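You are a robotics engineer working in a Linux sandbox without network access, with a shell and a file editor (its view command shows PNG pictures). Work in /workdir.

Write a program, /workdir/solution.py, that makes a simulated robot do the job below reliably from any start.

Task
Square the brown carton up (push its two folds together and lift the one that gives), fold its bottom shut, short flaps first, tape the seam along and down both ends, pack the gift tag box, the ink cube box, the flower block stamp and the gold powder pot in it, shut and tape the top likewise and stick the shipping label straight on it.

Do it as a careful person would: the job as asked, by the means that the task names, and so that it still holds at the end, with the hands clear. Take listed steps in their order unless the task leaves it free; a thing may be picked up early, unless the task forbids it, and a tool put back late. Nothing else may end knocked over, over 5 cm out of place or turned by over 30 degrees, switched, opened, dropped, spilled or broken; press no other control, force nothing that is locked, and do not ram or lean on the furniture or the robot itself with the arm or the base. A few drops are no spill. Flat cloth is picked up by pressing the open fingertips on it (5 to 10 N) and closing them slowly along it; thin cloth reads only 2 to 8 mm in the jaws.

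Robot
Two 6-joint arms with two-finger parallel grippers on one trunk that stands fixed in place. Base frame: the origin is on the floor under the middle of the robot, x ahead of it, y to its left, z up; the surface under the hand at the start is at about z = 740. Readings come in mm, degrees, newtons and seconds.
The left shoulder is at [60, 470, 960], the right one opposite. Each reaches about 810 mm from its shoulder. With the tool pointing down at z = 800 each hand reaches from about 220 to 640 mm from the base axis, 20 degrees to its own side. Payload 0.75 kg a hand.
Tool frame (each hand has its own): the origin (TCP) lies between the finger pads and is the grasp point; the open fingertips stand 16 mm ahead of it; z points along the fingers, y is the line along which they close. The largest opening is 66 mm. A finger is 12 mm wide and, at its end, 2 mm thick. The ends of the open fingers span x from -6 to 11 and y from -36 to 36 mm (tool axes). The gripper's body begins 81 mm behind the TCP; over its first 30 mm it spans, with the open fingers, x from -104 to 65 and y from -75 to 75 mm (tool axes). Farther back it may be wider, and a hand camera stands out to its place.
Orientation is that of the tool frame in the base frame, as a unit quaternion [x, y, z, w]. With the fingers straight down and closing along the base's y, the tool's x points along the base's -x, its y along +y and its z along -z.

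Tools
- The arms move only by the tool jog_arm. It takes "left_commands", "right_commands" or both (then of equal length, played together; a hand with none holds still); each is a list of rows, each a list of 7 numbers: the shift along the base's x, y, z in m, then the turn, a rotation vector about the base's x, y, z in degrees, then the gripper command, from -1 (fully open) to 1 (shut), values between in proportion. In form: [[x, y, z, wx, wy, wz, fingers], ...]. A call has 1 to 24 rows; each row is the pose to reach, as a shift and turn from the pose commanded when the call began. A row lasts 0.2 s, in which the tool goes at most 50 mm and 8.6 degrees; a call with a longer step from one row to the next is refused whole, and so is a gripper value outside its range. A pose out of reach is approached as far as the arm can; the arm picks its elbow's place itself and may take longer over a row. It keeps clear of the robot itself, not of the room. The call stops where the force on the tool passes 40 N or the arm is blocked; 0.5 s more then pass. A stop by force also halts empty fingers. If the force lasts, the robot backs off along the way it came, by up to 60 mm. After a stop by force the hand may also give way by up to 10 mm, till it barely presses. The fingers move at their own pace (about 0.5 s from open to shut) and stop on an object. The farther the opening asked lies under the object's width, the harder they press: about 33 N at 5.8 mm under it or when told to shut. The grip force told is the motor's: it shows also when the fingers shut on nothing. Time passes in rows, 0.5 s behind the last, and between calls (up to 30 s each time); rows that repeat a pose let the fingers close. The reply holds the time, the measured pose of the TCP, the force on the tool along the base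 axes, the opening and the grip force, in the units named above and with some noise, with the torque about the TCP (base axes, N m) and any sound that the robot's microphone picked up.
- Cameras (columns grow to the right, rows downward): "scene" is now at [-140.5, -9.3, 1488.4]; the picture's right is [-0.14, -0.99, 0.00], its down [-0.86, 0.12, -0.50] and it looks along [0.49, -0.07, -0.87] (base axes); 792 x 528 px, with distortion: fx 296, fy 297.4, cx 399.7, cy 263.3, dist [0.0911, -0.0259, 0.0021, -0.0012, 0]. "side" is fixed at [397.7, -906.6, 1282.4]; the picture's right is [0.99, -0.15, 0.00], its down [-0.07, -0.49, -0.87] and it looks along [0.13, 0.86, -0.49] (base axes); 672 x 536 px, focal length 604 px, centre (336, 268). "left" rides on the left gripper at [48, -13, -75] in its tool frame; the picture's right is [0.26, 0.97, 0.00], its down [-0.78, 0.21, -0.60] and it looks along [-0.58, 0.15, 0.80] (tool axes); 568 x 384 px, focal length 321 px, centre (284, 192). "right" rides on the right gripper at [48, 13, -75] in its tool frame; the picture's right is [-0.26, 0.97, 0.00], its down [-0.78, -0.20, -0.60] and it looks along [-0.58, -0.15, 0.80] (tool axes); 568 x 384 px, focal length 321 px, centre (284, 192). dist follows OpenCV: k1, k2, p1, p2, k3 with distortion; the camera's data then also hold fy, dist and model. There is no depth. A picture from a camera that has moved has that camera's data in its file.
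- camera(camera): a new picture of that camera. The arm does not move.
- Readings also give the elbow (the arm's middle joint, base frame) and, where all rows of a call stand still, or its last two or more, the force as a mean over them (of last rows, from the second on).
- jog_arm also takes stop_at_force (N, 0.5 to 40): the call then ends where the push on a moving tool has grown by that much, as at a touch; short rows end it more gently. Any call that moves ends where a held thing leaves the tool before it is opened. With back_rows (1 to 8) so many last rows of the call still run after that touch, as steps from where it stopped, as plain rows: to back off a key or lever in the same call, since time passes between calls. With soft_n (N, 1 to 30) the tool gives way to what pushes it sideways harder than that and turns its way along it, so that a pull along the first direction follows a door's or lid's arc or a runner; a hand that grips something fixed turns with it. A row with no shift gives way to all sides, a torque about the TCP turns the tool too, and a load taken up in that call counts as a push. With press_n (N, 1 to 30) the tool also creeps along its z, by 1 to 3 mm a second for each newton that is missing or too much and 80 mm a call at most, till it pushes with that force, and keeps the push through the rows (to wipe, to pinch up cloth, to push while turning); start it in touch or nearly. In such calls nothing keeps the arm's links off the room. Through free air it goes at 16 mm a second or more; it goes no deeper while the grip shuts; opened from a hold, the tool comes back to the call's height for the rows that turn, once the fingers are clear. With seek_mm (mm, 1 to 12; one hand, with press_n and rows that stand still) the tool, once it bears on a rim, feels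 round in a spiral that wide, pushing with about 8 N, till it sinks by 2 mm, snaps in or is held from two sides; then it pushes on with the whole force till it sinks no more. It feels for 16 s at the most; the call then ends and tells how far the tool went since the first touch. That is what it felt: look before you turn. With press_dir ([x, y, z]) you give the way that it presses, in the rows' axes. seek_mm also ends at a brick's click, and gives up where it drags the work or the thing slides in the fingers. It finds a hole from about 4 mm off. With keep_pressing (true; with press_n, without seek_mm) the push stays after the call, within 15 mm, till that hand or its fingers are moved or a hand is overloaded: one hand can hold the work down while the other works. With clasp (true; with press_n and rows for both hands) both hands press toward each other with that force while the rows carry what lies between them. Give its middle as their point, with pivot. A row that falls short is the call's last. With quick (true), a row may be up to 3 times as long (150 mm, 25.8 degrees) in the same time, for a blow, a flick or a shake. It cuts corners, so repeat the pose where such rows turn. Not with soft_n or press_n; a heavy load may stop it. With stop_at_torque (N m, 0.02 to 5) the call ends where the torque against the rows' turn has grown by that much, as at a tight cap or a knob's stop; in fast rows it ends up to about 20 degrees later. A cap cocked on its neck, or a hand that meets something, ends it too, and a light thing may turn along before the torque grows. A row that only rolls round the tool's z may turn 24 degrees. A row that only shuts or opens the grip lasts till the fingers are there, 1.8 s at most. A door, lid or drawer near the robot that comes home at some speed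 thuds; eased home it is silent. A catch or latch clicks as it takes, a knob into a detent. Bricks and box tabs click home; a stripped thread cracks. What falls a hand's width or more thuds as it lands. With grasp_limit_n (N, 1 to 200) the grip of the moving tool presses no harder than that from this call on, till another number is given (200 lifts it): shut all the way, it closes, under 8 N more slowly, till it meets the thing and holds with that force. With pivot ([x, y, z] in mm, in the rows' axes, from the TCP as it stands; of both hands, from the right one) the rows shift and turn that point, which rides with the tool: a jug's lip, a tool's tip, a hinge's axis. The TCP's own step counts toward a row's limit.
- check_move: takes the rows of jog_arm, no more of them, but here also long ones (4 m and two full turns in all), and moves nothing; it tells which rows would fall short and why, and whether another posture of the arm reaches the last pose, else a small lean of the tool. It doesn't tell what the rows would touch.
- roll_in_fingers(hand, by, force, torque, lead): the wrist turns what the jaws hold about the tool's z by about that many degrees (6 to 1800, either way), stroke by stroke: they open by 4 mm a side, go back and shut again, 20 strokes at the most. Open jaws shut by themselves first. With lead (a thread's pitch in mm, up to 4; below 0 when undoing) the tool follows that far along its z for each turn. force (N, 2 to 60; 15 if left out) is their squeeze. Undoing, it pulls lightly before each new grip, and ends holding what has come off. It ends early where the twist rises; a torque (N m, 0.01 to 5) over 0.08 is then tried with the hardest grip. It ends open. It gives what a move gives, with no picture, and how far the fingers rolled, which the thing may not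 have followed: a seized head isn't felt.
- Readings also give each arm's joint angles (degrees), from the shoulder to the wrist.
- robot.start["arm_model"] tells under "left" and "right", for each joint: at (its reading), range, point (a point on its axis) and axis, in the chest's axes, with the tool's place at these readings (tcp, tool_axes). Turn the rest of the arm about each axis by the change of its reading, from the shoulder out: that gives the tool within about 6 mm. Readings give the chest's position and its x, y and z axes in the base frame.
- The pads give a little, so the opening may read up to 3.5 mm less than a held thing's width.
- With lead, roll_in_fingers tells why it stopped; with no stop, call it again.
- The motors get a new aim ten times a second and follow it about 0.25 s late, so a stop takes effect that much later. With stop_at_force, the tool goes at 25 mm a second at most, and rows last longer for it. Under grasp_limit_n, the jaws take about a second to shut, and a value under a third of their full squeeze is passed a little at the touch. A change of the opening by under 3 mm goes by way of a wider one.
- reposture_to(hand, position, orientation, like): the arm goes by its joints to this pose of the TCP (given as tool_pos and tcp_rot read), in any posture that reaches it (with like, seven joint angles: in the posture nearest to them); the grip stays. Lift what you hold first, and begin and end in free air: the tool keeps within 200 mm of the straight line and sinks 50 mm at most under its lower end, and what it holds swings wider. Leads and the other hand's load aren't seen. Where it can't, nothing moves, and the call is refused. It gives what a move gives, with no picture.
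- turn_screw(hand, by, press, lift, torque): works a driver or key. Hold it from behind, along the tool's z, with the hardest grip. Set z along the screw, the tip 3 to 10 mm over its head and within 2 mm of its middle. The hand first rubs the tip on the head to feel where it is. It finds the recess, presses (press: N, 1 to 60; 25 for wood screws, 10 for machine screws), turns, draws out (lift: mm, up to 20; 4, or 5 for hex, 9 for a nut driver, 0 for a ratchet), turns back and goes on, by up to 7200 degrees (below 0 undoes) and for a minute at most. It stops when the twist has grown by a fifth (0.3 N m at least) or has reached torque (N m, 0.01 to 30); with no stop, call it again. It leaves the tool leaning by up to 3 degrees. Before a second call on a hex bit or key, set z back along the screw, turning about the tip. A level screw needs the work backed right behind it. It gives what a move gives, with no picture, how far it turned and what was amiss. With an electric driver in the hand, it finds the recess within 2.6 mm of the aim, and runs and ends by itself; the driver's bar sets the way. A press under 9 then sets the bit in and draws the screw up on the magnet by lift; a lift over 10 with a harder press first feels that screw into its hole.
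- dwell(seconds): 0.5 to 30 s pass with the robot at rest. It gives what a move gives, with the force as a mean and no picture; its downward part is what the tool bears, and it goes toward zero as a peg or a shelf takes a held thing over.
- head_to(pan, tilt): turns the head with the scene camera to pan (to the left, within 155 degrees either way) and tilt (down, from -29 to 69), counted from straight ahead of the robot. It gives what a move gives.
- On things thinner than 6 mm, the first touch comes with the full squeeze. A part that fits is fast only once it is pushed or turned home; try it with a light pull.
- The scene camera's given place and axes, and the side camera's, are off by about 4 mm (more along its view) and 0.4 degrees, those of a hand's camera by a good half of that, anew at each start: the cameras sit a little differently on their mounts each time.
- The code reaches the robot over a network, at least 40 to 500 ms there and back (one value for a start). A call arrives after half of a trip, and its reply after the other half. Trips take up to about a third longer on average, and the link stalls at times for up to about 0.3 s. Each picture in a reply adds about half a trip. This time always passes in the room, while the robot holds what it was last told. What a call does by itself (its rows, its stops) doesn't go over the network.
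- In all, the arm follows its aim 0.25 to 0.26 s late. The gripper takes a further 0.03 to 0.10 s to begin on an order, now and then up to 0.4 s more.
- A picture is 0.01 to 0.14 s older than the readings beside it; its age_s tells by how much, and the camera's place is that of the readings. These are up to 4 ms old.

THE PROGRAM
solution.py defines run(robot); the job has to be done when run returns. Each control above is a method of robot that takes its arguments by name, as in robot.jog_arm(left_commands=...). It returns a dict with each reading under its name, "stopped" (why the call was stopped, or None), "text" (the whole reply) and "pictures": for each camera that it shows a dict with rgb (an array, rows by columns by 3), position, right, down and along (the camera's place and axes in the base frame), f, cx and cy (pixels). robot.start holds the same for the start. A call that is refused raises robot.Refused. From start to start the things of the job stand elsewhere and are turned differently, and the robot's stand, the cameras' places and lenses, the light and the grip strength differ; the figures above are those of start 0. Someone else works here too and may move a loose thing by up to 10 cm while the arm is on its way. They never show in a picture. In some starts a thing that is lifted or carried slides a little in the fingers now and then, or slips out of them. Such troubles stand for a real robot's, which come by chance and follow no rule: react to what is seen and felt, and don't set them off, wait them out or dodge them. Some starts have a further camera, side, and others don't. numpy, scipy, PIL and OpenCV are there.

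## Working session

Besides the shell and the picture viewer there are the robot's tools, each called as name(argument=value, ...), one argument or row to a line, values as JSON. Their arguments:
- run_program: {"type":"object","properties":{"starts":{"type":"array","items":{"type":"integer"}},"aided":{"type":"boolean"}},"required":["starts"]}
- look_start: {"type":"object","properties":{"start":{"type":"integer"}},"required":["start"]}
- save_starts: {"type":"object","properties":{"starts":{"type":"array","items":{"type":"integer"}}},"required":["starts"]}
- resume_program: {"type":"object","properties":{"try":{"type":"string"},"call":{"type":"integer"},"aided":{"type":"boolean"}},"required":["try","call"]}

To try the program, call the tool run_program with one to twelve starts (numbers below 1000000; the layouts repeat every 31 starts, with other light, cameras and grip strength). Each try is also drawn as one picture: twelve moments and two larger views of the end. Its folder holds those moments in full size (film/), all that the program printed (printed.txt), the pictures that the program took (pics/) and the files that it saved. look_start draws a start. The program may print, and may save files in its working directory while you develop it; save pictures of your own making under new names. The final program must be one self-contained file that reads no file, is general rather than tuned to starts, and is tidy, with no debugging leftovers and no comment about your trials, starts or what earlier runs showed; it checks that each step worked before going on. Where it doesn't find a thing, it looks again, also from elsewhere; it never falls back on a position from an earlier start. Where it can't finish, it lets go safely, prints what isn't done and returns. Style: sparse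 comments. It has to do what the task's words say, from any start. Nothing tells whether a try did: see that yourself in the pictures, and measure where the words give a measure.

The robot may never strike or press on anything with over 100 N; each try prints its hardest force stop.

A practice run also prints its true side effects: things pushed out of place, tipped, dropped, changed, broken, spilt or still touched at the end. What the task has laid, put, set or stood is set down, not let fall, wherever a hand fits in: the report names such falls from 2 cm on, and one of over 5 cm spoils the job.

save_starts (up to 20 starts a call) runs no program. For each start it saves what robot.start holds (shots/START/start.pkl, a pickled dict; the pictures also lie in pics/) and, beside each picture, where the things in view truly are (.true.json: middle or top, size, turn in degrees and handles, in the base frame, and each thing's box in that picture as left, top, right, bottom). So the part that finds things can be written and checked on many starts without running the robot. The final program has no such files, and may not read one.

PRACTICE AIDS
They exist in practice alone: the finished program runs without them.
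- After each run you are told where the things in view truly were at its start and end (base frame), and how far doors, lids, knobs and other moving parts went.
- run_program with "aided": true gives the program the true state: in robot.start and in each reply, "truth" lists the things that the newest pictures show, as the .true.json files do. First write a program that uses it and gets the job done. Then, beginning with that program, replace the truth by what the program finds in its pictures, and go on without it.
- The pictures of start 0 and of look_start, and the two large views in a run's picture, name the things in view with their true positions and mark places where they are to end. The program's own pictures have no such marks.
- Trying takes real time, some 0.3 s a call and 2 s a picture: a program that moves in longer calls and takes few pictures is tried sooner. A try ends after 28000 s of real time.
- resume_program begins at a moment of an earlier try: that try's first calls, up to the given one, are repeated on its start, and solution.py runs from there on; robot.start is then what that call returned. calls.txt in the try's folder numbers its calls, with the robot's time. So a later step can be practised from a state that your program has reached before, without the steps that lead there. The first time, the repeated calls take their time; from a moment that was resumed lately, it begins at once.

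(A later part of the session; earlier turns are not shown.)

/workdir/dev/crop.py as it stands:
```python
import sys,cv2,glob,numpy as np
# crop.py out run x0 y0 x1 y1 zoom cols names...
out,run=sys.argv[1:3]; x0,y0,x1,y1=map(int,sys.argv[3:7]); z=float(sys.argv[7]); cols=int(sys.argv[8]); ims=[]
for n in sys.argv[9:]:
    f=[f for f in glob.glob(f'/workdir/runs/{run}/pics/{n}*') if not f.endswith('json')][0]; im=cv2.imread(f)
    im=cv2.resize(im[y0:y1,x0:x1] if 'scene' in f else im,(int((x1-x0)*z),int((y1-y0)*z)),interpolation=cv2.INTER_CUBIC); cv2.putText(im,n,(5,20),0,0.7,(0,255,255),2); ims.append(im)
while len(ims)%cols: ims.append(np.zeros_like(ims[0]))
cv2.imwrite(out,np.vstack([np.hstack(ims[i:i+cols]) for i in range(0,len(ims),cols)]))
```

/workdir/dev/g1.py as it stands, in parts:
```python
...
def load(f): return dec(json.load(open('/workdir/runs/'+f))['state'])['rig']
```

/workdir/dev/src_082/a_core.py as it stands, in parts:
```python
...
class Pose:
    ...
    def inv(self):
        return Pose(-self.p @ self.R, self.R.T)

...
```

```bash
cd /workdir && cat > dev/p2.py <<'E'
import glob,json,numpy as np
C=np.array([[-0.26,0.97,0.0],[-0.78,-0.20,-0.60],[-0.58,-0.15,0.80]])
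for d in sorted(glob.glob('/workdir/runs/082_start*')):
    out=d[-3:]
    for f in sorted(glob.glob(d+'/pics/*_right.json')):
        n=int(f.split('/')[-1][:3]); j=json.load(open(f)); W=np.array([j['right'],j['down'],j['along']]); R=W.T@np.linalg.inv(C.T)
        if n>150 and abs(R[2,1])<0.5 and j['position'][2]<1000 and R[2,0]<0: out+=f" | {n}: aside {np.degrees(np.arcsin(R[2,1])):.0f} lean {90+np.degrees(np.arcsin(R[2,2])):.0f}"
    print(out)
E
python3 dev/p2.py; python3 dev/crop.py /tmp/m1.png 082_start227 400 150 640 330 2 3 513 514 516 517 520 521
```

```text
224
225
226
227
228
229
230
231
232
233
234
235
```

View /tmp/m1.png

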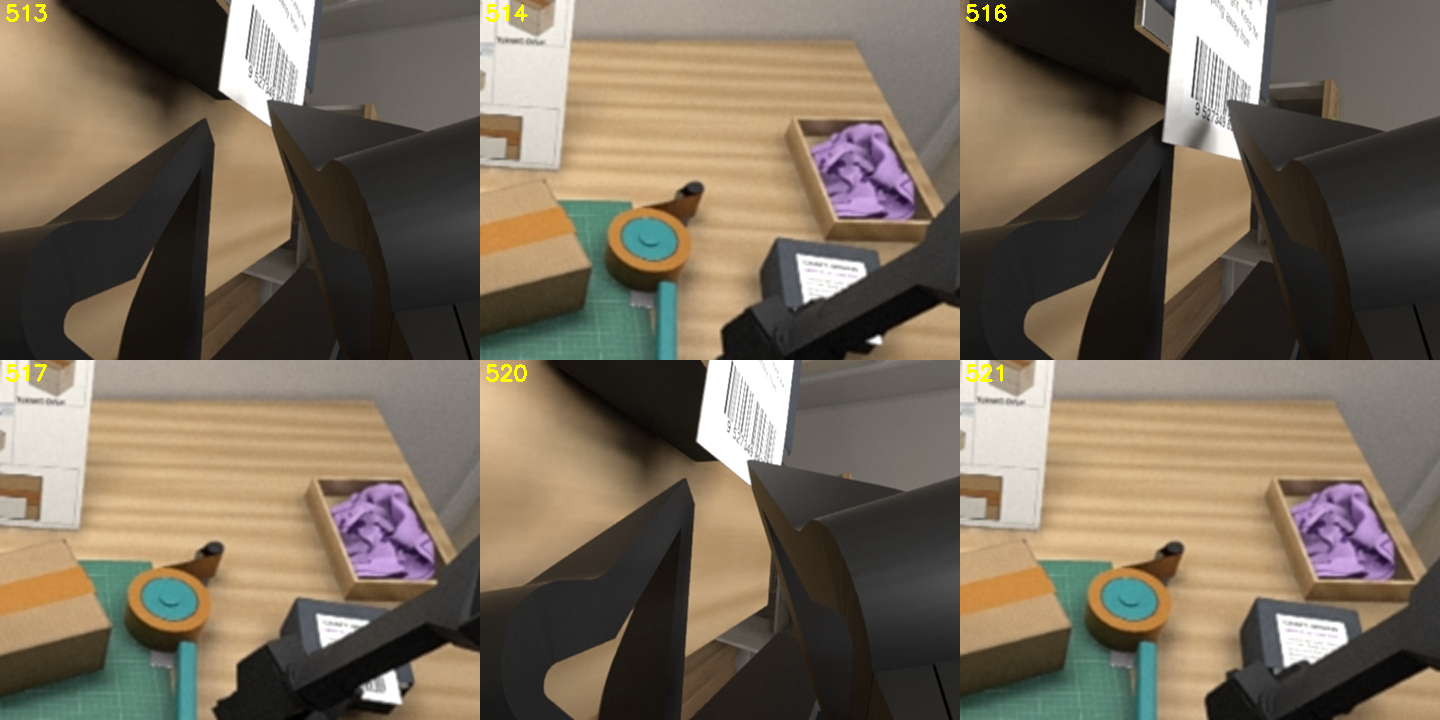

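```bash
cd /workdir && cat > dev/p2.py <<'E'
import glob,json,numpy as np
C=np.array([[-0.26,0.97,0.0],[-0.78,-0.20,-0.60],[-0.58,-0.15,0.80]])
for d in sorted(glob.glob('/workdir/runs/082_start*')):
    out=d[-3:]
    for f in sorted(glob.glob(d+'/pics/*_right.json')):
        n=int(f.split('/')[-1][:3]); j=json.load(open(f)); W=np.array([j['right'],j['down'],j['along']]); R=W.T@np.linalg.inv(C.T)
        if n>150 and abs(R[2,1])<0.5 and j['position'][2]<960: out+=f" | {n}: aside {np.degrees(np.arcsin(R[2,1])):.0f} lean {90+np.degrees(np.arcsin(np.clip(R[2,2],-1,1))):.0f}"
    print(out)
E
python3 dev/p2.py; cat > dev/p3.py <<'E'
import cv2,numpy as np
a=[('231','234',(430,200,510,270)),('231','264',(430,200,510,270)),('231','294',(430,200,510,270)),('234','477',(420,200,500,270)),('234','506',(420,200,500,270)),('234','529',(410,200,490,270))]
ims=[]
import glob
for s,n,(x0,y0,x1,y1) in a:
    f=[f for f in glob.glob(f'/workdir/runs/082_start{s}/pics/{n}_scene*') if not f.endswith('json')][0]
    ims.append(cv2.resize(cv2.imread(f)[y0:y1,x0:x1],None,fx=6,fy=6,interpolation=cv2.INTER_CUBIC))
cv2.imwrite('/tmp/m1.png',np.vstack([np.hstack(ims[:3]),np.hstack(ims[3:])]))
E
python3 dev/p3.py; ls runs/082_start231/film runs/082_start234/film
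```

```text
224 | 179: aside -0 lean 45 | 433: aside -0 lean 46
225 | 158: aside 24 lean 24 | 244: aside -1 lean 45
226 | 186: aside 3 lean 45 | 430: aside 3 lean 45
227 | 184: aside 2 lean 46 | 427: aside 1 lean 46
228 | 176: aside 0 lean 47 | 414: aside -0 lean 47
229 | 176: aside -2 lean 45 | 197: aside -2 lean 45 | 427: aside -2 lean 45
230 | 213: aside -1 lean 45 | 217: aside -1 lean 44 | 455: aside -1 lean 45
231 | 176: aside -0 lean 44
232 | 165: aside -0 lean 44 | 410: aside -1 lean 45
233 | 198: aside 4 lean 48 | 426: aside 4 lean 49
234 | 179: aside -1 lean 45 | 421: aside -1 lean 44
235 | 188: aside -0 lean 44 | 419: aside -0 lean 44 | 439: aside 0 lean 44
runs/082_start231/film:
00_0s.png
01_70s.png
02_134s.png
03_270s.png
04_423s.png
05_494s.png
06_603s.png
07_709s.png
08_769s.png
09_808s.png
10_834s.png
11_928s.png

runs/082_start234/film:
00_0s.png
01_144s.png
02_338s.png
03_531s.png
04_687s.png
05_792s.png
06_873s.png
07_986s.png
08_1092s.png
09_1151s.png
10_1164s.png
11_1221s.png
```

View /tmp/m1.png

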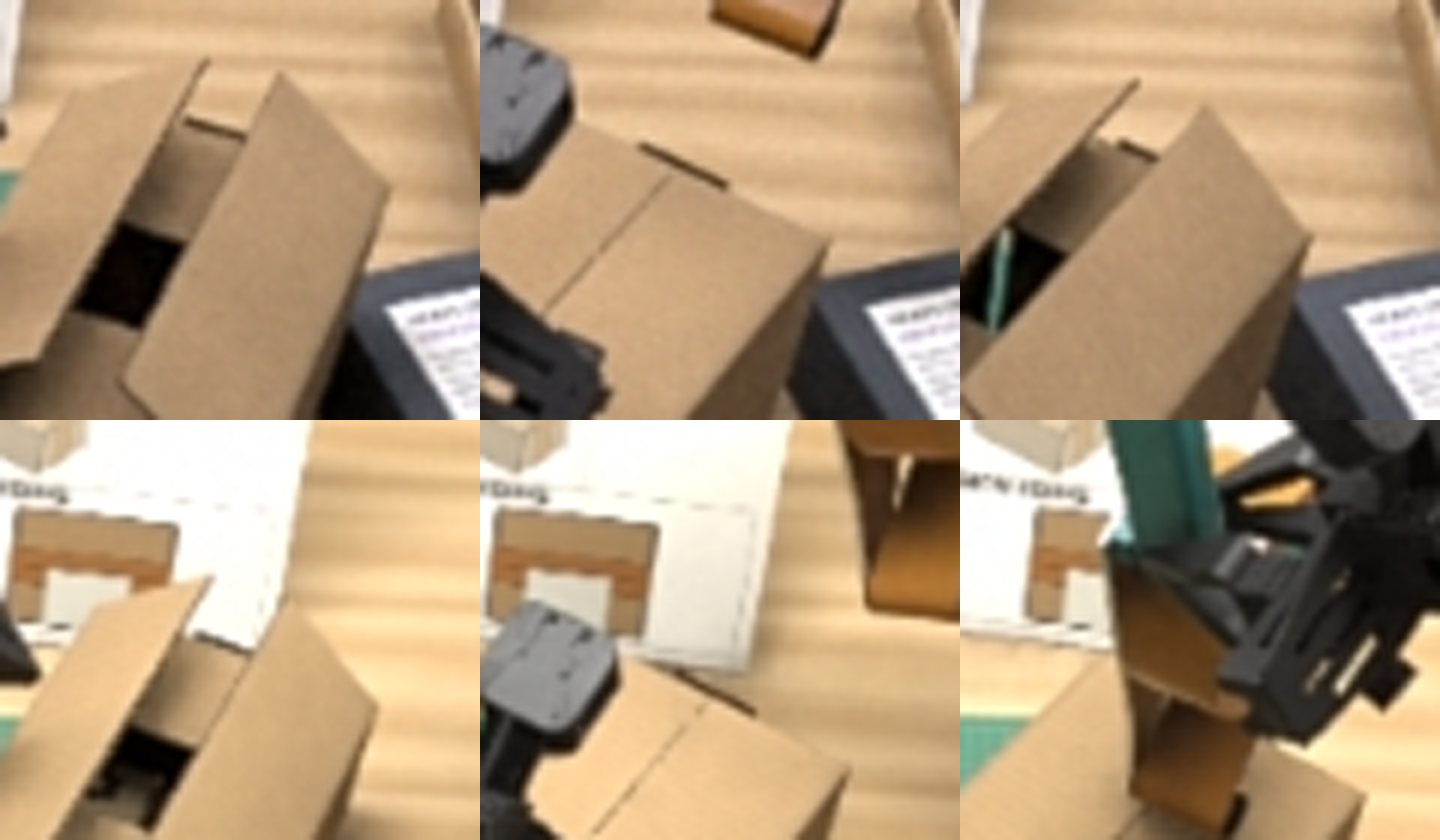

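```bash
cd /workdir; cat src/i_tape.py
```

```text
# ---------------------------------------------------------------- taping

TOP = 46 + CARD
# The roller's way: place along the seam, height over the top, the gun's slope, push along the seam and push up.
UP_THE_WALL = ((122, -52, 82, -16, 0), (122, -10, 82, -16, 0), (119, 4, 82, -13, 0), (112, 12, 82, -9, -4),
               (95, 13, 80, -4, -8))
ALONG = ((-5, 13, 75, -4, -8), (-90, 13, 55, -4, -8))
OVER_THE_EDGE = (-114, 13, 44, -4, -6)
DOWN_THE_WALL = ((-127, 1, 35, 0, -2), (-120, -3, 30, 6, -2), (-115, -10, 29, 13, -2), (-115, -42, 29, 13, -2))
CUT = ((-118, -42, 52, 12, -2), (-118, -42, 62, 12, -2))
AWAY = ((-150, -42, 52, 0, 0), (-155, 60, 60, 0, 0))
WAITING = (175, 60, 82)
WHOLE_WAY = (WAITING, *UP_THE_WALL, *ALONG, OVER_THE_EDGE, *DOWN_THE_WALL, CUT[0], *AWAY)


def rolling(s, z, slope, *_):
    """The gun with its roller in the seam's plane, in the carton's frame."""
    R = ry(slope) @ rx(90)
    return Pose(vec(s, 0, TOP + z) - R @ Gun.ROLLER, R)


def on_back_flap(z):
    return tip_at((0, 58, z), aim(-58, 33))


def hooking(U, s, far):
    """The left hand's tips reach over the carton and pull its front wall, at s, towards its middle."""
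    touch = vec(s, -WIDTH - 7, 34)
    end = touch + unit([-s, WIDTH + 7, 0]) * far
    way = (touch + (0, -22, 32), touch + (0, -22, 0), touch, end, end + (0, -20, 0), end + (0, -20, 45))
    return [U @ tip_at(p, aim(-28, 45)) for p in way]


def carry_gun(rig, hold):
    """hold is the hand's pose in the gun's frame."""
    arm, gun = rig["right"], hold.inv()
    arm.load, arm.contact = (0.4, gun(110, 10, 0)), gun(Gun.ROLLER)
    arm.cargo = np.c_[gun(Gun.BALLS[:, :3]), Gun.BALLS[:, 3]]
    arm.hold = hold


def take_gun(rig):
    """Grips the gun's handle close to the roll; the caller lifts it."""
    gun, arm, chosen = rig.things["tape gun"], rig["right"], []

    def way(lean, aside, _):
        return [Pose((57, 0, -1), rx(aside)) @ Pose(EZ * z, ry(-lean) @ aim(180)) for z in (60, 38, 0)]

    def rate(style):
        yield 1 if style[2] == 44 else 0.35 - abs(style[1]) / 100
        yield ease(rig, "right", [gun.pose @ pose for pose in way(*style)], clear=5, without=(gun.name,),
                   width=style[2])

    def plan():
        styles = [(lean, aside, width) for aside, width in ((0, 44), (0, 35), (-8, 35), (8, 35), (-16, 35), (16, 35))
                  for lean in (45, 40, 35, 30)]
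        chosen[:] = choose(styles, rate, "to take the tape gun")
        return way(*chosen)

    _, near, grip = close_in(rig, "right", gun, plan, opening(44))
    rig.go("right", near, grip=opening(chosen[2]))
    rig.settle("right")
    rig.go("right", grip, speed=10)
    rig.jaws("right", SHUT, 4)
    require(14 < arm.width < 30, "the tape gun was not gripped")
    carry_gun(rig, Pose(gun.pose.local(arm.pose.p) * vec(1, 0, 1), ry(-chosen[0]) @ aim(180)))
    arm.held, gun.home = rig.things.pop("tape gun"), gun.home or gun.pose


def check_hold(rig):
    """The gun may have turned or slid between the pads: its hold is fitted to a picture."""
    arm = rig["right"]
    require(arm.width > 10, "the tape gun slipped out")
    gun, pad = arm.pose @ arm.hold.inv(), Pose(arm.hold.p, np.eye(3))
    part = Part([arm.held.wires_in_hand() - pad.p],
                blocks=[(pad.inv() @ pose, half) for pose, half in arm.held.solids()[:5]])
    edges = Edges(rig.look("scene"), gun(110, 0, 0), 200, None)
    pose, _, quality, _ = match([edges], gun @ pad, [part], 10, 24, gun.R @ rx(90))
    if quality > 0.5:
        slid = pose.p - arm.pose.p
        pose.p = arm.pose.p + slid * ramp(np.linalg.norm(slid), 6, 12)
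        carry_gun(rig, pad @ pose.inv() @ arm.pose)


def taping_site(rig):
    """A place for the carton where the right arm is strong enough for the gun."""
    box, feet, arm = rig.things["carton"], footprints(rig), rig["right"]

    def rate(U):
        yield floor_gap(feet, U, BOX_HALF) / 20
        yield (115 - overhang(rig, U, BOX_HALF)) / 70
        yield ease(rig, "right", [U @ rolling(s, -52, 82) @ arm.hold for s in (145, 122)], arm.load, 12.4, 4)
        yield ease(rig, "right", [U @ rolling(*p) @ arm.hold for p in WHOLE_WAY], arm.load, 13.6, 4)
        yield ease(rig, "left", [U @ over_seam(125), U @ over_seam(53)])
        yield ease(rig, "left", [U @ on_back_flap(85).ahead(-20), U @ on_back_flap(51)])
        yield ease(rig, "left", hooking(U, 0, 85), strain=13.6)
        yield dragging_slant(rig, box.pose, U, 45)[0] / 0.7

    return choose(spots(425, -115, box.pose.p[2], (-35, -45, -25, -55), 100), rate, "to tape the carton")


def drag_to_site(rig):
    box = rig.things["carton"]
    if box.shut():
        rig.go("left", box.pose @ over_seam(125, -12), speed=12)
        box.flaps[BACK, 1] = box.flaps[FRONT, 1] = 45
        track(rig, 21)
    far, angle = box.pose.apart(box.site)
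    if far > 15 or angle > 6:
        drag(rig, box.site)


def lay_tape(rig):
    """The left hand holds the flaps down while the gun goes up one end, along the seam and down the other."""
    box, arm = rig.things["carton"], rig["right"]
    travel(rig, "left", box.pose @ over_seam(125), box.pose @ over_seam(53), grip=OPEN, margin=15)
    U = track(rig, 15).pose
    rig.go("left", U @ over_seam(120))
    rig.settle("left", within=1)
    rig.go("left", U @ over_seam(80), push=-EZ * 5, speed=10)
    U = press_shut(rig, U)

    def roll(*way, **options):
        rig.heard = ""
        rig.move(*[{"right": (U @ rolling(*p) @ arm.hold, None, U.R[:, 0] * p[3] + EZ * p[4])} for p in way], **options)
        return rig.heard

    for deeper in (0, 3, 6):
        check_hold(rig)
        roll((150, 20, 82, 0, 0), (145, -52, 82, 0, 0))
        rig.settle("right")
        roll((125, -52, 82, 0, 0), speed=4)
        start = [(s - deeper, z, slope, push - deeper, 0) for s, z, slope, push, _ in UP_THE_WALL[:2]]
        if "rip" in roll(*start, speed=4):
            break
        roll((150, -10, 82, 0, 0), (*WAITING, 0, 0))
    else:
        raise Failed("the tape did not take")
    roll(*UP_THE_WALL[2:], speed=4)
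    roll(ALONG[0], speed=7)
    rig.go("left", rig["left"].target + EZ * 40, speed=10)
    travel(rig, "left", U @ on_back_flap(85).ahead(-20), U @ on_back_flap(51), grip=SHUT, margin=15)
    rig.go("left", U @ on_back_flap(70))
    rig.go("left", U @ on_back_flap(51), push=-EZ * 18, speed=6)
    roll(ALONG[1], speed=7)
    level = arm.pose(arm.contact)[2]
    for further in range(0, 25, 8):
        roll(OVER_THE_EDGE - vec(further, 0, 0, 0, 0), speed=4)
        if arm.pose(arm.contact)[2] < level - 7:
            break
    shifts = (-further, -further / 2, box.firmer, box.firmer)
    roll(*[(s + shift, *rest) for (s, *rest), shift in zip(DOWN_THE_WALL, shifts)], speed=4)
    for cut in CUT:
        if "snap" in roll(cut, speed=5, spin=3):
            break
    roll(AWAY[0], speed=5)
    roll(AWAY[1])
    rig.go("left", rig["left"].target + EZ * 50)
    travel(rig, "right", Pose((480, -340, 900), rz(-20)) @ rolling(0, -TOP, 60) @ arm.hold)


def tape_tint(view, face, places):
    """For the places in sight along a face's middle line: how much more orange it is than the card beside it."""
    r, _, b = cv2.split(view.smooth + 3)
    across = np.arange(-60, 61, 2.0)
    orange = view.sample(np.where(view.brown > 0.6, np.log(r / b), np.nan).astype(np.float32),
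                         grid(face, places, across))
    gain = []
    for row in orange:
        strip, card = (row[part & np.isfinite(row)] for part in (np.abs(across) < 13, np.abs(across) > 34))
        if len(strip) > 4 and len(card) > 8:
            gain.append(np.median(strip) - np.median(card))
    return np.array(gain)


def tape_seam(rig):
    box, arm = rig.things["carton"], rig["right"]
    if arm.held is None:
        take_gun(rig)
        box.site = box.pose if box.taped else taping_site(rig)
        rig.go("right", arm.target + EZ * 110, speed=15)
    travel(rig, "right", *[box.site @ rolling(*p) @ arm.hold for p in WHOLE_WAY])
    if not box.taped:
        drag_to_site(rig)
    lay_tape(rig)
    view, U = rig.look("scene"), track(rig).pose
    seam = tape_tint(view, U + EZ * TOP, np.arange(-95, 91, 5.0)) > 0.2
    end = tape_tint(view, U @ Pose((-BOX_HALF[0], 0, TOP), ry(90)), np.arange(14, 31, 4.0)) > 0.12
    box.taped, box.firmer = seam.sum() > 16, 0 if end.all() else box.firmer + 4
    require(box.taped and (~seam).sum() < 2, "the tape does not cover the seam")
    require(end.all(), "the tape does not go down the carton's end")


def clear_gun_place(rig, gun):
    """The left hand pulls the carton away from where the gun belongs, and from where the gripper's body will be."""
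    box = rig.things["carton"]
    home = np.concatenate([(gun.home @ pose)(rectangle(*half[:2], 0, 12)[:, 0]) for pose, half in gun.solids()]
                          + [(gun.home @ rig["right"].hold)(rectangle(20, 70, -97, 12)[:, 0])])
    for _ in range(6):
        U = box.pose
        if floor_gap(home, U, BOX_HALF) > 18:
            return
        goal = unit(U.R.T @ vec(440 - U.p[0], 150, 0))
        strokes = []
        for s in sorted((0, 20, 35, 50, 60), key=lambda s: -unit([-s, WIDTH + 7, 0]) @ goal):
            way = U.R @ unit([-s, WIDTH + 7, 0])
            far = next((d for d in range(0, 85, 5) if floor_gap(home, U + way * d, BOX_HALF) > 34), 85)
            strokes.append((hooking(U, s, far), U + way * far))
        poses, end = choose(strokes, lambda stroke: [1.5 * ease(rig, "left", stroke[0], strain=13.6)],
                            "to pull the carton")
        travel(rig, "left", *poses, grip=SHUT, margin=12)
        rig.go("left", *poses[1:], speed=10)
        box.pose = end
        track(rig, reach=35)
    raise Failed("the tape gun's place could not be cleared")


def return_gun(rig):
    arm = rig["right"]
    gun = arm.held or rig.things["tape gun"]
    if arm.held is None and (gun.pose.apart(gun.home)[0] > 25 or gun.pose.apart(gun.home)[1] > 12):
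        take_gun(rig)
        rig.go("right", arm.target + EZ * 110, speed=15)
    if arm.held is not None:
        clear_gun_place(rig, gun)
        put_down(rig, "right", gun.home, opening(44))
    gun.home = None
```

```bash
cd /workdir; cat src/z_run.py; cat dev/p1.py; cat dev/ed.py
```

```text
# ---------------------------------------------------------------- the job

STEPS = [("find the things", survey), ("square the carton", square_carton), ("stand it up", stand_up),
         ("fold the bottom", fold_flaps), ("tape the bottom", tape_seam), ("put the gun back", return_gun),
         ("turn the carton over", turn_over), ("spread the flaps", spread_flaps), ("pack the goods", pack_goods),
         ("fold the top", fold_flaps), ("tape the top", tape_seam), ("put the gun back", return_gun),
         ("bring the carton to the label", bring_to_labelling), ("peel the label off", peel_label),
         ("stick it on", stick_label)]


def back_off(rig, hand):
    """Takes a hand out of touch. It lets go of the carton, but keeps a loose thing that it still holds."""
    arm = rig[hand]
    arm.halted()
    if arm.held is not None and arm.width < 10:
        thing, lost = arm.held, arm.pose @ arm.hold.inv()
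        thing.pose, thing.lost = Pose((*lost.p[:2], thing.z), rz(lost.yaw)), True
        rig.things[thing.name] = arm.release()
    start = arm.target
    ways = [[start + EZ * 90], [start.ahead(-50) + EZ * 50]]
    if arm.cargo is None:
        ways.insert(0, [start.ahead(-50) + EZ * (0 if arm.pinching else 25), start.ahead(-50) + EZ * 40])
        grip = opening(50) if arm.pinching else min(arm.grip, opening(arm.width + 14))
        arm.release()
        rig.jaws(hand, grip)
    for way in ways:
        if follow(hand, arm.goal, [arm.base.inv() @ pose for pose in [start] + way])[1] > 0:
            return rig.go(hand, *way, speed=12)


def recover(rig):
    """After a mishap, takes the hands away and looks where things have got to."""
    for hand in HANDS:
        with contextlib.suppress(Stopped):
            back_off(rig, hand)
    carton = rig.things.get("carton")
    if isinstance(carton, Carton) and carton.shut() and not carton.taped:
        carton.flaps[BACK, 1] = carton.flaps[FRONT, 1] = 45
    park(rig, *[hand for hand in HANDS if rig[hand].cargo is None])
    if isinstance(carton, Flat):
        carton.angle = max(carton.angle, 6)
        seek(rig, "left", carton, rig.mat.p, 0)
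    elif carton is not None:
        find_carton(rig, carton)
    for thing in list(rig.things.values()):
        if isinstance(thing, Thing) and thing.lost:
            find_lost(rig, thing)


def find_carton(rig, box):
    """Where the carton is not near its last place, it is looked for all over the mat."""
    loose = 0 if box.taped else 45
    try:
        track(rig, loose, 35)
    except Failed:
        views, fits = [rig.look("scene")], []
        for place in spots(440, 20, box.pose.p[2], (-90, -45, -135, 0), 190, 130):
            shape = copy.copy(box)
            shape.pose = Pose(place.p, rz(place.yaw - box.pose.yaw) @ box.pose.R)
            fits.append(shape.fit(views, 75, 25, loose // 3))
        box.expected = [max(fits, key=merit)[0]]
        track(rig, loose, 35)


def find_lost(rig, thing):
    hand = "right" if isinstance(thing, Gun) else "left"
    if isinstance(thing, Good):
        thing.z = TABLE + 4
        thing.pose.p[2] = thing.z
    seek(rig, hand, thing, thing.pose.p, 250)
    thing.lost = False
    if isinstance(thing, Good):
        thing.packed = floor_gap(thing.pose.p[None], rig.things["carton"].pose, BOX_HALF) < 0


def attempt(rig, step, tries=4):
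    for count in range(tries):
        try:
            if count:
                recover(rig)
            return step(rig)
        except rig.troubles:
            if count == tries - 1:
                raise


def let_go(rig):
    """Puts back what the hands hold and takes them clear."""
    for hand in HANDS * 2:
        with contextlib.suppress(*rig.troubles):
            back_off(rig, hand)
            if isinstance(rig[hand].held, Gun):
                return_gun(rig)
            elif rig[hand].held is not None:
                put_down(rig, hand, rig[hand].held.pose, OPEN)
            park(rig, hand)
            rig.jaws(hand, OPEN)


def run(robot):
    rig = Rig(robot)
    for i, (name, step) in enumerate(STEPS):
        try:
            attempt(rig, step)
        except rig.troubles as trouble:
            let_go(rig)
            if step is not return_gun or rig["right"].held is not None:
                print(f"Not done, because {trouble}:", ", ".join(name for name, _ in STEPS[i:]))
                return
            print(f"Not done, because {trouble}: {name}")
            rig.things["tape gun"].lost = False
import glob,re
for f in sorted(glob.glob('/workdir/runs/0[78][06]_start2*/log.txt')):
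    cur=None
    for l in open(f):
        m=re.match(r'\[(\d+) ',l); c=int(m.group(1))
        if '] hold ' in l: 
            if cur: print(cur)
            c0=c; cur=f[14:26]+' '+re.sub(r'\s+',' ',l.split('] hold')[1].split('tilt')[0])
        elif cur and 'heard' in l: cur+=f' {c-c0}:'+''.join(w.strip()[0] for w in l.split('heard:')[1].split(','))
        elif cur and 'roller' in l:
            n=[float(x) for x in re.findall(r'-?\d+\.?\d*',l.split('roller')[1])]
            if n[0]>0: cur+=f' <{n[2]:.0f},{n[3]:.0f}>'
        elif cur and '] cover' in l: print(cur,l.split(']',1)[1].strip()[:14]); cur=None
def edit(name,*pairs):
    import glob
    p=glob.glob(f'/workdir/src/{name}*')[0] if '/' not in name else name; s=open(p).read()
    for a,b in zip(pairs[::2],pairs[1::2]):
        assert s.count(a)==1,(name,s.count(a),a); s=s.replace(a,b)
    open(p,'w').write(s)
def between(name,start,end,new):
    import glob
    p=glob.glob(f'/workdir/src/{name}*')[0] if '/' not in name else name; s=open(p).read()
    i=s.index(start); j=s.index(end,i) if end else len(s); open(p,'w').write(s[:i]+new+s[j:])
```

```bash
cd /workdir; cat src/a_core.py
```

```text
import contextlib
import copy
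import itertools

import cv2
import numpy as np
from scipy.spatial.distance import cdist
from scipy.spatial.transform import Rotation

TABLE = 740.0
HANDS = ("left", "right")
SIDE = {"left": -1, "right": 1}
OPEN, SHUT = -1.0, 1.0
EX, EY, EZ = np.eye(3)


class Failed(Exception):
    """A step could not be done."""


class Stopped(Failed):
    """The robot ended a move by itself."""


def require(ok, complaint):
    if not ok:
        raise Failed(complaint)


# ---------------------------------------------------------------- geometry

def vec(*v):
    return np.array(v, float)


def unit(v):
    return np.asarray(v, float) / np.linalg.norm(v)


def wrap(a, period=360.0):
    return (a + period / 2) % period - period / 2


def cos(a):
    return np.cos(np.radians(a))


def sin(a):
    return np.sin(np.radians(a))


def heading(v):
    return np.degrees(np.arctan2(v[1], v[0]))


def rx(a):
    c, s = cos(a), sin(a)
    return np.array([[1, 0, 0], [0, c, -s], [0, s, c]])


def ry(a):
    c, s = cos(a), sin(a)
    return np.array([[c, 0, s], [0, 1, 0], [-s, 0, c]])


def rz(a):
    c, s = cos(a), sin(a)
    return np.array([[c, -s, 0], [s, c, 0], [0, 0, 1]])


def turn(v):
    return cv2.Rodrigues(np.radians(np.asarray(v, float)))[0]


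def turn_of(R):
    return Rotation.from_matrix(R).as_rotvec(degrees=True)


def frame(z, y):
    """Tool axes with the fingers along z, closing as nearly as possible along y."""
    z = unit(z)
    y = unit(np.asarray(y, float) - z * np.dot(y, z))
    return np.column_stack([np.cross(y, z), y, z])


FLANGE = np.array([[0, 0, 1.0], [0, 1, 0], [-1, 0, 0]])


def aim(yaw, pitch=90.0, roll=0.0):
    """Tool axes that point towards yaw and down by pitch; at roll 0 the jaws close level."""
    return rz(yaw) @ ry(pitch) @ rx(roll) @ FLANGE


class Pose:
    """A rigid frame."""

    def __init__(self, p, R):
        self.p, self.R = np.asarray(p, float), np.asarray(R, float)

    def __call__(self, *local):
        return np.asarray(local[0] if len(local) == 1 else local, float) @ self.R.T + self.p

    def __matmul__(self, other):
        return Pose(self(other.p), self.R @ other.R)

    def __add__(self, shift):
        return Pose(self.p + shift, self.R)

    def __sub__(self, shift):
        return Pose(self.p - shift, self.R)

    def inv(self):
        return Pose(-self.p @ self.R, self.R.T)

    def local(self, P):
        return (np.asarray(P, float) - self.p) @ self.R

    def ahead(self, d):
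        return Pose(self.p + self.R[:, 2] * d, self.R)

    def turned(self, R, about):
        return Pose(about + R @ (self.p - about), R @ self.R)

    def towards(self, other, t):
        return Pose(self.p + (other.p - self.p) * t, turn(turn_of(other.R @ self.R.T) * t) @ self.R)

    def apart(self, other):
        return np.linalg.norm(other.p - self.p), np.linalg.norm(turn_of(other.R @ self.R.T))

    @property
    def yaw(self):
        return heading(self.R[:, 0])


WORLD = Pose(np.zeros(3), np.eye(3))


def gauss_newton(residual, x, steps=6, robust=None, h=1e-3):
    """Least squares; robust gives a Cauchy scale per residual. Returns x, residuals, covariance."""
    x = np.array(x, float)
    for step in range(steps):
        e = residual(x)
        J = np.stack([(residual(x + d * h) - e) / h for d in np.eye(len(x))], 1)
        w = np.ones(len(e)) if robust is None else 1 / (1 + (e / (robust * (3 if step < steps // 3 else 1))) ** 2)
        H = J.T @ (J * w[:, None]) + 1e-9 * np.eye(len(x))
        x -= np.linalg.solve(H, J.T @ (w * e))
    return x, residual(x), np.linalg.inv(H)


# ---------------------------------------------------------------- arms

SHOULDER = {"left": vec(60, 470, 960), "right": vec(60, -470, 960)}
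UPPER_ARM, FOREARM, HAND = vec(59.55, 0, 300), 300.0, 200.0
Q_LOW, Q_HIGH = vec(-175, -104, 22, -173, -105, -173), vec(175, 70, 178, 173, 126, 173)
SAG = vec(0, 0.16, 0.09, 0.2, 0.4, 0.5)
FLEX = vec(0, 0, 0.02, 0.2, 0.1, 0.1)
FRICTION = vec(0.13, 0.52, 0.5, 0.2, 0.22, 0.3)
LOAD_FRICTION = vec(0, 0.076, 0, 0, 0, 0)
COMPLIANCE = vec(0.34, 0.2, 0.14, 0.7, 0.4, 0.6)
TIP = vec(2.5, 0, 16)
NOTHING = np.zeros(3)


def chain(hand, q):
    """The tool's pose, the joints' axes and a point on each axis."""
    s, base = SIDE[hand], SHOULDER[hand]
    R0 = rz(s * q[0])
    elbow = base + R0 @ ry(q[1]) @ UPPER_ARM
    R2 = R0 @ ry(q[1] + q[2] - 90)
    wrist = elbow + R2[:, 0] * FOREARM
    R3 = R2 @ rx(s * q[3])
    R4 = R3 @ ry(q[4])
    axes = np.array([s * EZ, R0[:, 1], R0[:, 1], s * R2[:, 0], R3[:, 1], s * R4[:, 0]])
    points = np.array([base, base, elbow, wrist, wrist, wrist])
    return Pose(wrist + R4[:, 0] * HAND, R4 @ rx(s * q[5]) @ FLANGE), axes, points


def forward(hand, q):
    return chain(hand, q)[0]


def postures(hand, pose):
    """Both joint solutions for a pose (wrist bent down, bent up); none if it is too far."""
    s = SIDE[hand]
    w = pose.p - pose.R[:, 2] * HAND - SHOULDER[hand]
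    upper, offset = np.linalg.norm(UPPER_ARM), np.degrees(np.arctan2(UPPER_ARM[0], UPPER_ARM[2]))
    c = (w @ w - upper ** 2 - FOREARM ** 2) / (2 * upper * FOREARM)
    if abs(c) > 1:
        return []
    bend = np.degrees(np.arccos(c))
    q1 = heading([w[2], np.hypot(w[0], w[1])]) - heading([upper + FOREARM * c, FOREARM * sin(bend)]) - offset
    q2 = bend + offset
    M = (rz(heading(w)) @ ry(q1 + q2 - 90)).T @ pose.R @ FLANGE.T
    q3, q5 = heading([-M[2, 0], M[1, 0]]), heading([M[0, 2], M[0, 1]])
    q4 = np.degrees(np.arccos(np.clip(M[0, 0], -1, 1)))
    return [vec(s * heading(w), q1, q2, s * wrap(q3 + k), q4 * (-1 if k else 1), s * wrap(q5 + k)) for k in (0, 180)]


def room(q):
    """Degrees left to the nearest joint limit."""
    return min((q - Q_LOW).min(), (Q_HIGH - q).min())


def inverse(hand, pose, near=None):
    found = postures(hand, pose)
    if near is None:
        found = found[:1]
    if not found:
        return None
    q = found[0] if near is None else min(found, key=lambda q: np.abs(q - near).sum())
    return q if room(q) > 0 else None


def weight_torque(hand, q, load=None):
    """Gravity's torque on each joint; load is (kg, point in the tool frame)."""
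    tool, axes, points = chain(hand, q)
    base, elbow, wrist = points[0], points[2], points[3]
    masses = [(0.8, (base + 2 * elbow) / 3, 2), (0.4, 0.6 * elbow + 0.4 * wrist, 3),
              (0.4, 0.2 * elbow + 0.8 * wrist, 4), (0.9, tool(0, 0, -110), 6), (0.15, tool(-80, 0, -100), 6)]
    if load:
        masses.append((load[0], tool(load[1]), 6))
    torque = np.zeros(6)
    for kg, place, joints in masses:
        d = place - points[:joints]
        torque[:joints] += kg * 0.00981 * (d[:, 0] * axes[:joints, 1] - d[:, 1] * axes[:joints, 0])
    return torque


class Arm:
    """One arm's calibration, and the commands that make up for its sag and friction."""

    def __init__(self, hand, reading):
        self.hand = hand
        self.offset = np.zeros(6)
        self.base = self.mount = WORLD
        self.load = self.cargo = self.held = self.hold = None
        self.grip, self.push, self.contact = OPEN, NOTHING, TIP
        self.pinching = self.adrift = False
        self.way = np.zeros(6)
        self.trim = np.zeros(6)
        self.update(reading)
        self.command = self.read
        self.goal = self.q

    def update(self, reading):
        h = self.hand
        self.read = Pose(reading[h + "_tool_pos"], Rotation.from_quat(reading[h + "_tcp_rot"]).as_matrix())
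        self.q_read = np.array(reading[h + "_joint angles"], float)[[0, 1, 3, 4, 5, 6]]
        self.width = reading[h + "_gripper_width"]

    @property
    def q(self):
        return self.q_read + self.offset + FLEX * weight_torque(self.hand, self.q_read, self.load)

    @property
    def pose(self):
        """Where the tool truly is."""
        fine = forward(self.hand, self.q_read).inv() @ self.read
        return self.place(self.q) @ fine

    @property
    def tip(self):
        return self.pose(TIP)

    @property
    def target(self):
        """Where the tool was last meant to go."""
        return self.place(self.goal)

    def place(self, q):
        return self.base @ forward(self.hand, q)

    def solve(self, pose, near):
        q = inverse(self.hand, self.base.inv() @ pose, near)
        require(q is not None, f"the {self.hand} arm does not reach {np.round(pose.p)}")
        return q

    def motor_angles(self, q, way, push=NOTHING):
        g = weight_torque(self.hand, q, self.load)
        tool, axes, points = chain(self.hand, q)
        effort = (axes * np.cross(tool(self.contact) - points, push)).sum(1) / 1000
        return (q - self.offset - (SAG + FLEX) * g + way * (FRICTION + LOAD_FRICTION * np.abs(g))
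                + COMPLIANCE * effort + self.trim)

    def release(self):
        """Forgets what the hand held, and returns it."""
        thing, self.held, self.cargo, self.load = self.held, None, None, None
        self.contact, self.pinching = TIP, False
        return thing

    def halted(self):
        """After a stop the robot commands about the pose that keeps the arm where it is."""
        self.adrift = True
        self.goal, self.way, self.trim, self.push = self.q, np.zeros(6), np.zeros(6), NOTHING
        self.command = forward(self.hand, self.motor_angles(self.q, self.way))

    def plan(self, track):
        """The command poses and friction directions for a run of (true joint angles, grip, push)."""
        way, before, out = self.way, self.goal, []
        for q, _, push in track:
            way = np.clip(way + (q - before) / 0.08, -1, 1)
            out.append((forward(self.hand, self.motor_angles(q, way, push)), way))
            before = q
        return out


class Rig:
    """The robot in true coordinates."""

    def __init__(self, robot):
        self.robot = robot
        self.troubles = (Failed, robot.Refused, ValueError, cv2.error)
        self.arms = {h: Arm(h, robot.start) for h in HANDS}
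        self.head = WORLD
        self.mat = None
        self.things, self.tints, self.heard = {"room": own_stand()}, {}, ""

    def __getitem__(self, hand):
        return self.arms[hand]

    def call(self, name, **args):
        reply = getattr(self.robot, name)(**args)
        if "left_tool_pos" in reply:
            for arm in self.arms.values():
                arm.update(reply)
        self.heard += "".join(line for line in reply["text"].splitlines() if line.startswith("heard"))
        return reply

    def look(self, name):
        view = View(self.call("camera", camera=name)["pictures"][name], self.tints.get(name))
        view.name, self.tints[name] = name, view.tint
        if name == "scene":
            view.pose = view.pose @ self.head
        else:
            arm = self[name]
            view.on_tool = arm.read.inv() @ view.pose
            view.pose = arm.pose @ view.on_tool @ arm.mount
        return view

    def move(self, *stops, speed=25.0, spin=6.0, hold=1, **options):
        """Straight moves through stops, each {hand: pose or (pose, grip, push)}; mm and degrees a row."""
        hands = [h for h in HANDS if any(h in stop for stop in stops)]
        tracks = {h: [(self[h].goal, self[h].grip, self[h].push)] for h in hands}
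        for stop in stops:
            legs, rows = {}, 1
            for h in hands:
                q, grip, push = tracks[h][-1]
                given = stop[h] if isinstance(stop.get(h), tuple) else (stop.get(h),)
                pose, new_grip, new_push = (given + (None, None))[:3]
                if new_push is None:
                    new_push = push if pose is None else NOTHING
                start = self[h].place(q)
                legs[h] = (start, pose or start, grip if new_grip is None else new_grip, push, new_push)
                far, angle = start.apart(legs[h][1])
                rows = max(rows, far / speed, angle / spin, np.linalg.norm(new_push - push) / 6)
            rows = int(np.ceil(rows - 1e-3))
            for h, (start, end, grip, push, new_push) in legs.items():
                for t in np.arange(1, rows + 1) / rows:
                    q = self[h].solve(start.towards(end, t), tracks[h][-1][0])
                    tracks[h].append((q, grip, push + (new_push - push) * t))
        self.play({h: track[1:] for h, track in tracks.items()}, hold, **options)

    def play(self, tracks, hold, **options):
        """Sends rows of (true joint angles, grip, push)."""
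        plans = {h: self[h].plan(track) for h, track in tracks.items()}
        rows, before = [], {h: self[h].command for h in tracks}
        for i in range(len(next(iter(tracks.values())))):
            steps = [before[h].apart(plans[h][i][0]) for h in tracks]
            parts = int(max(max(far / 49, angle / 8.4) for far, angle in steps)) + 1
            for t in np.arange(1, parts + 1) / parts:
                rows.append({h: (before[h].towards(plans[h][i][0], t), plans[h][i][1], *tracks[h][i]) for h in tracks})
            before = {h: plans[h][i][0] for h in tracks}
        rows += rows[-1:] * hold
        while rows:
            count = 0
            while count < min(24, len(rows)) and all(self[h].command.apart(rows[count][h][0])[1] < 170 for h in tracks):
                count += 1
            batch, rows = rows[:count], rows[count:]
            commands = {}
            for h in tracks:
                origin = self[h].command
                commands[h + "_commands"] = [
                    [*map(float, (row[h][0].p - origin.p) / 1000), *map(float, turn_of(row[h][0].R @ origin.R.T)),
                     float(row[h][3])] for row in batch]
            reply = self.call("jog_arm", **commands, **options)
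            for h in tracks:
                arm = self[h]
                arm.command, arm.way, arm.goal, arm.grip, arm.push = batch[-1][h]
            if reply["stopped"]:
                for arm in self.arms.values():
                    arm.halted()
                raise Stopped(f"a move was stopped: {reply['stopped']}")
            if "out of reach" in reply["text"]:
                for h in tracks:
                    self[h].halted()
                raise Stopped("a move fell short")

    def go(self, hand, *poses, grip=None, push=None, **options):
        self.move(*[{hand: (pose, grip, push)} for pose in poses], **options)

    def jaws(self, hand, grip, rows=3, **options):
        self.move({hand: (None, grip)}, hold=rows, **options)

    def settle(self, *hands, within=2.0, tries=2):
        """In free air, takes out what is left between where the hands are and where they should be."""
        for _ in range(tries):
            off = [h for h in hands if self[h].pose.apart(self[h].target)[0] > within]
            if not off:
                break
            for h in off:
                arm = self[h]
                error = arm.goal - arm.q
                back = (error * arm.way < 0) & (np.abs(error) > 0.15)
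                arm.trim = np.clip(arm.trim + 0.7 * error, -2.5, 2.5)
                arm.way = np.where(back, 0.7 * np.sign(error), arm.way)
            self.play({h: [(self[h].goal, self[h].grip, NOTHING)] for h in off}, 1)

    def swing(self, hand, pose, near=None):
        """Goes by the joints, in free air."""
        arm = self[hand]
        q = arm.solve(pose, near)
        arm.trim, arm.push = np.zeros(6), NOTHING
        way = np.clip(q - arm.q, -1, 1)
        motors = arm.motor_angles(q, way)
        command = forward(hand, motors)
        reply = self.call("reposture_to", hand=hand, position=list(map(float, command.p)),
                          orientation=list(map(float, Rotation.from_matrix(command.R).as_quat())),
                          like=list(map(float, np.insert(motors, 2, 0))))
        arm.command, arm.goal, arm.way, arm.adrift = command, q, way, False
        if reply["stopped"]:
            arm.halted()
            raise Stopped(f"a move was stopped: {reply['stopped']}")


def opening(mm):
    """The gripper command for an opening."""
    return float(np.clip(1 - mm / 33.0, -1, 1))


def tip_at(p, R, finger=0):
    """The tool pose that has the middle of the fingertips at p, or the tip of one open finger."""
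    return Pose(vec(*p) - R @ (TIP + EY * 34 * finger), R)
```

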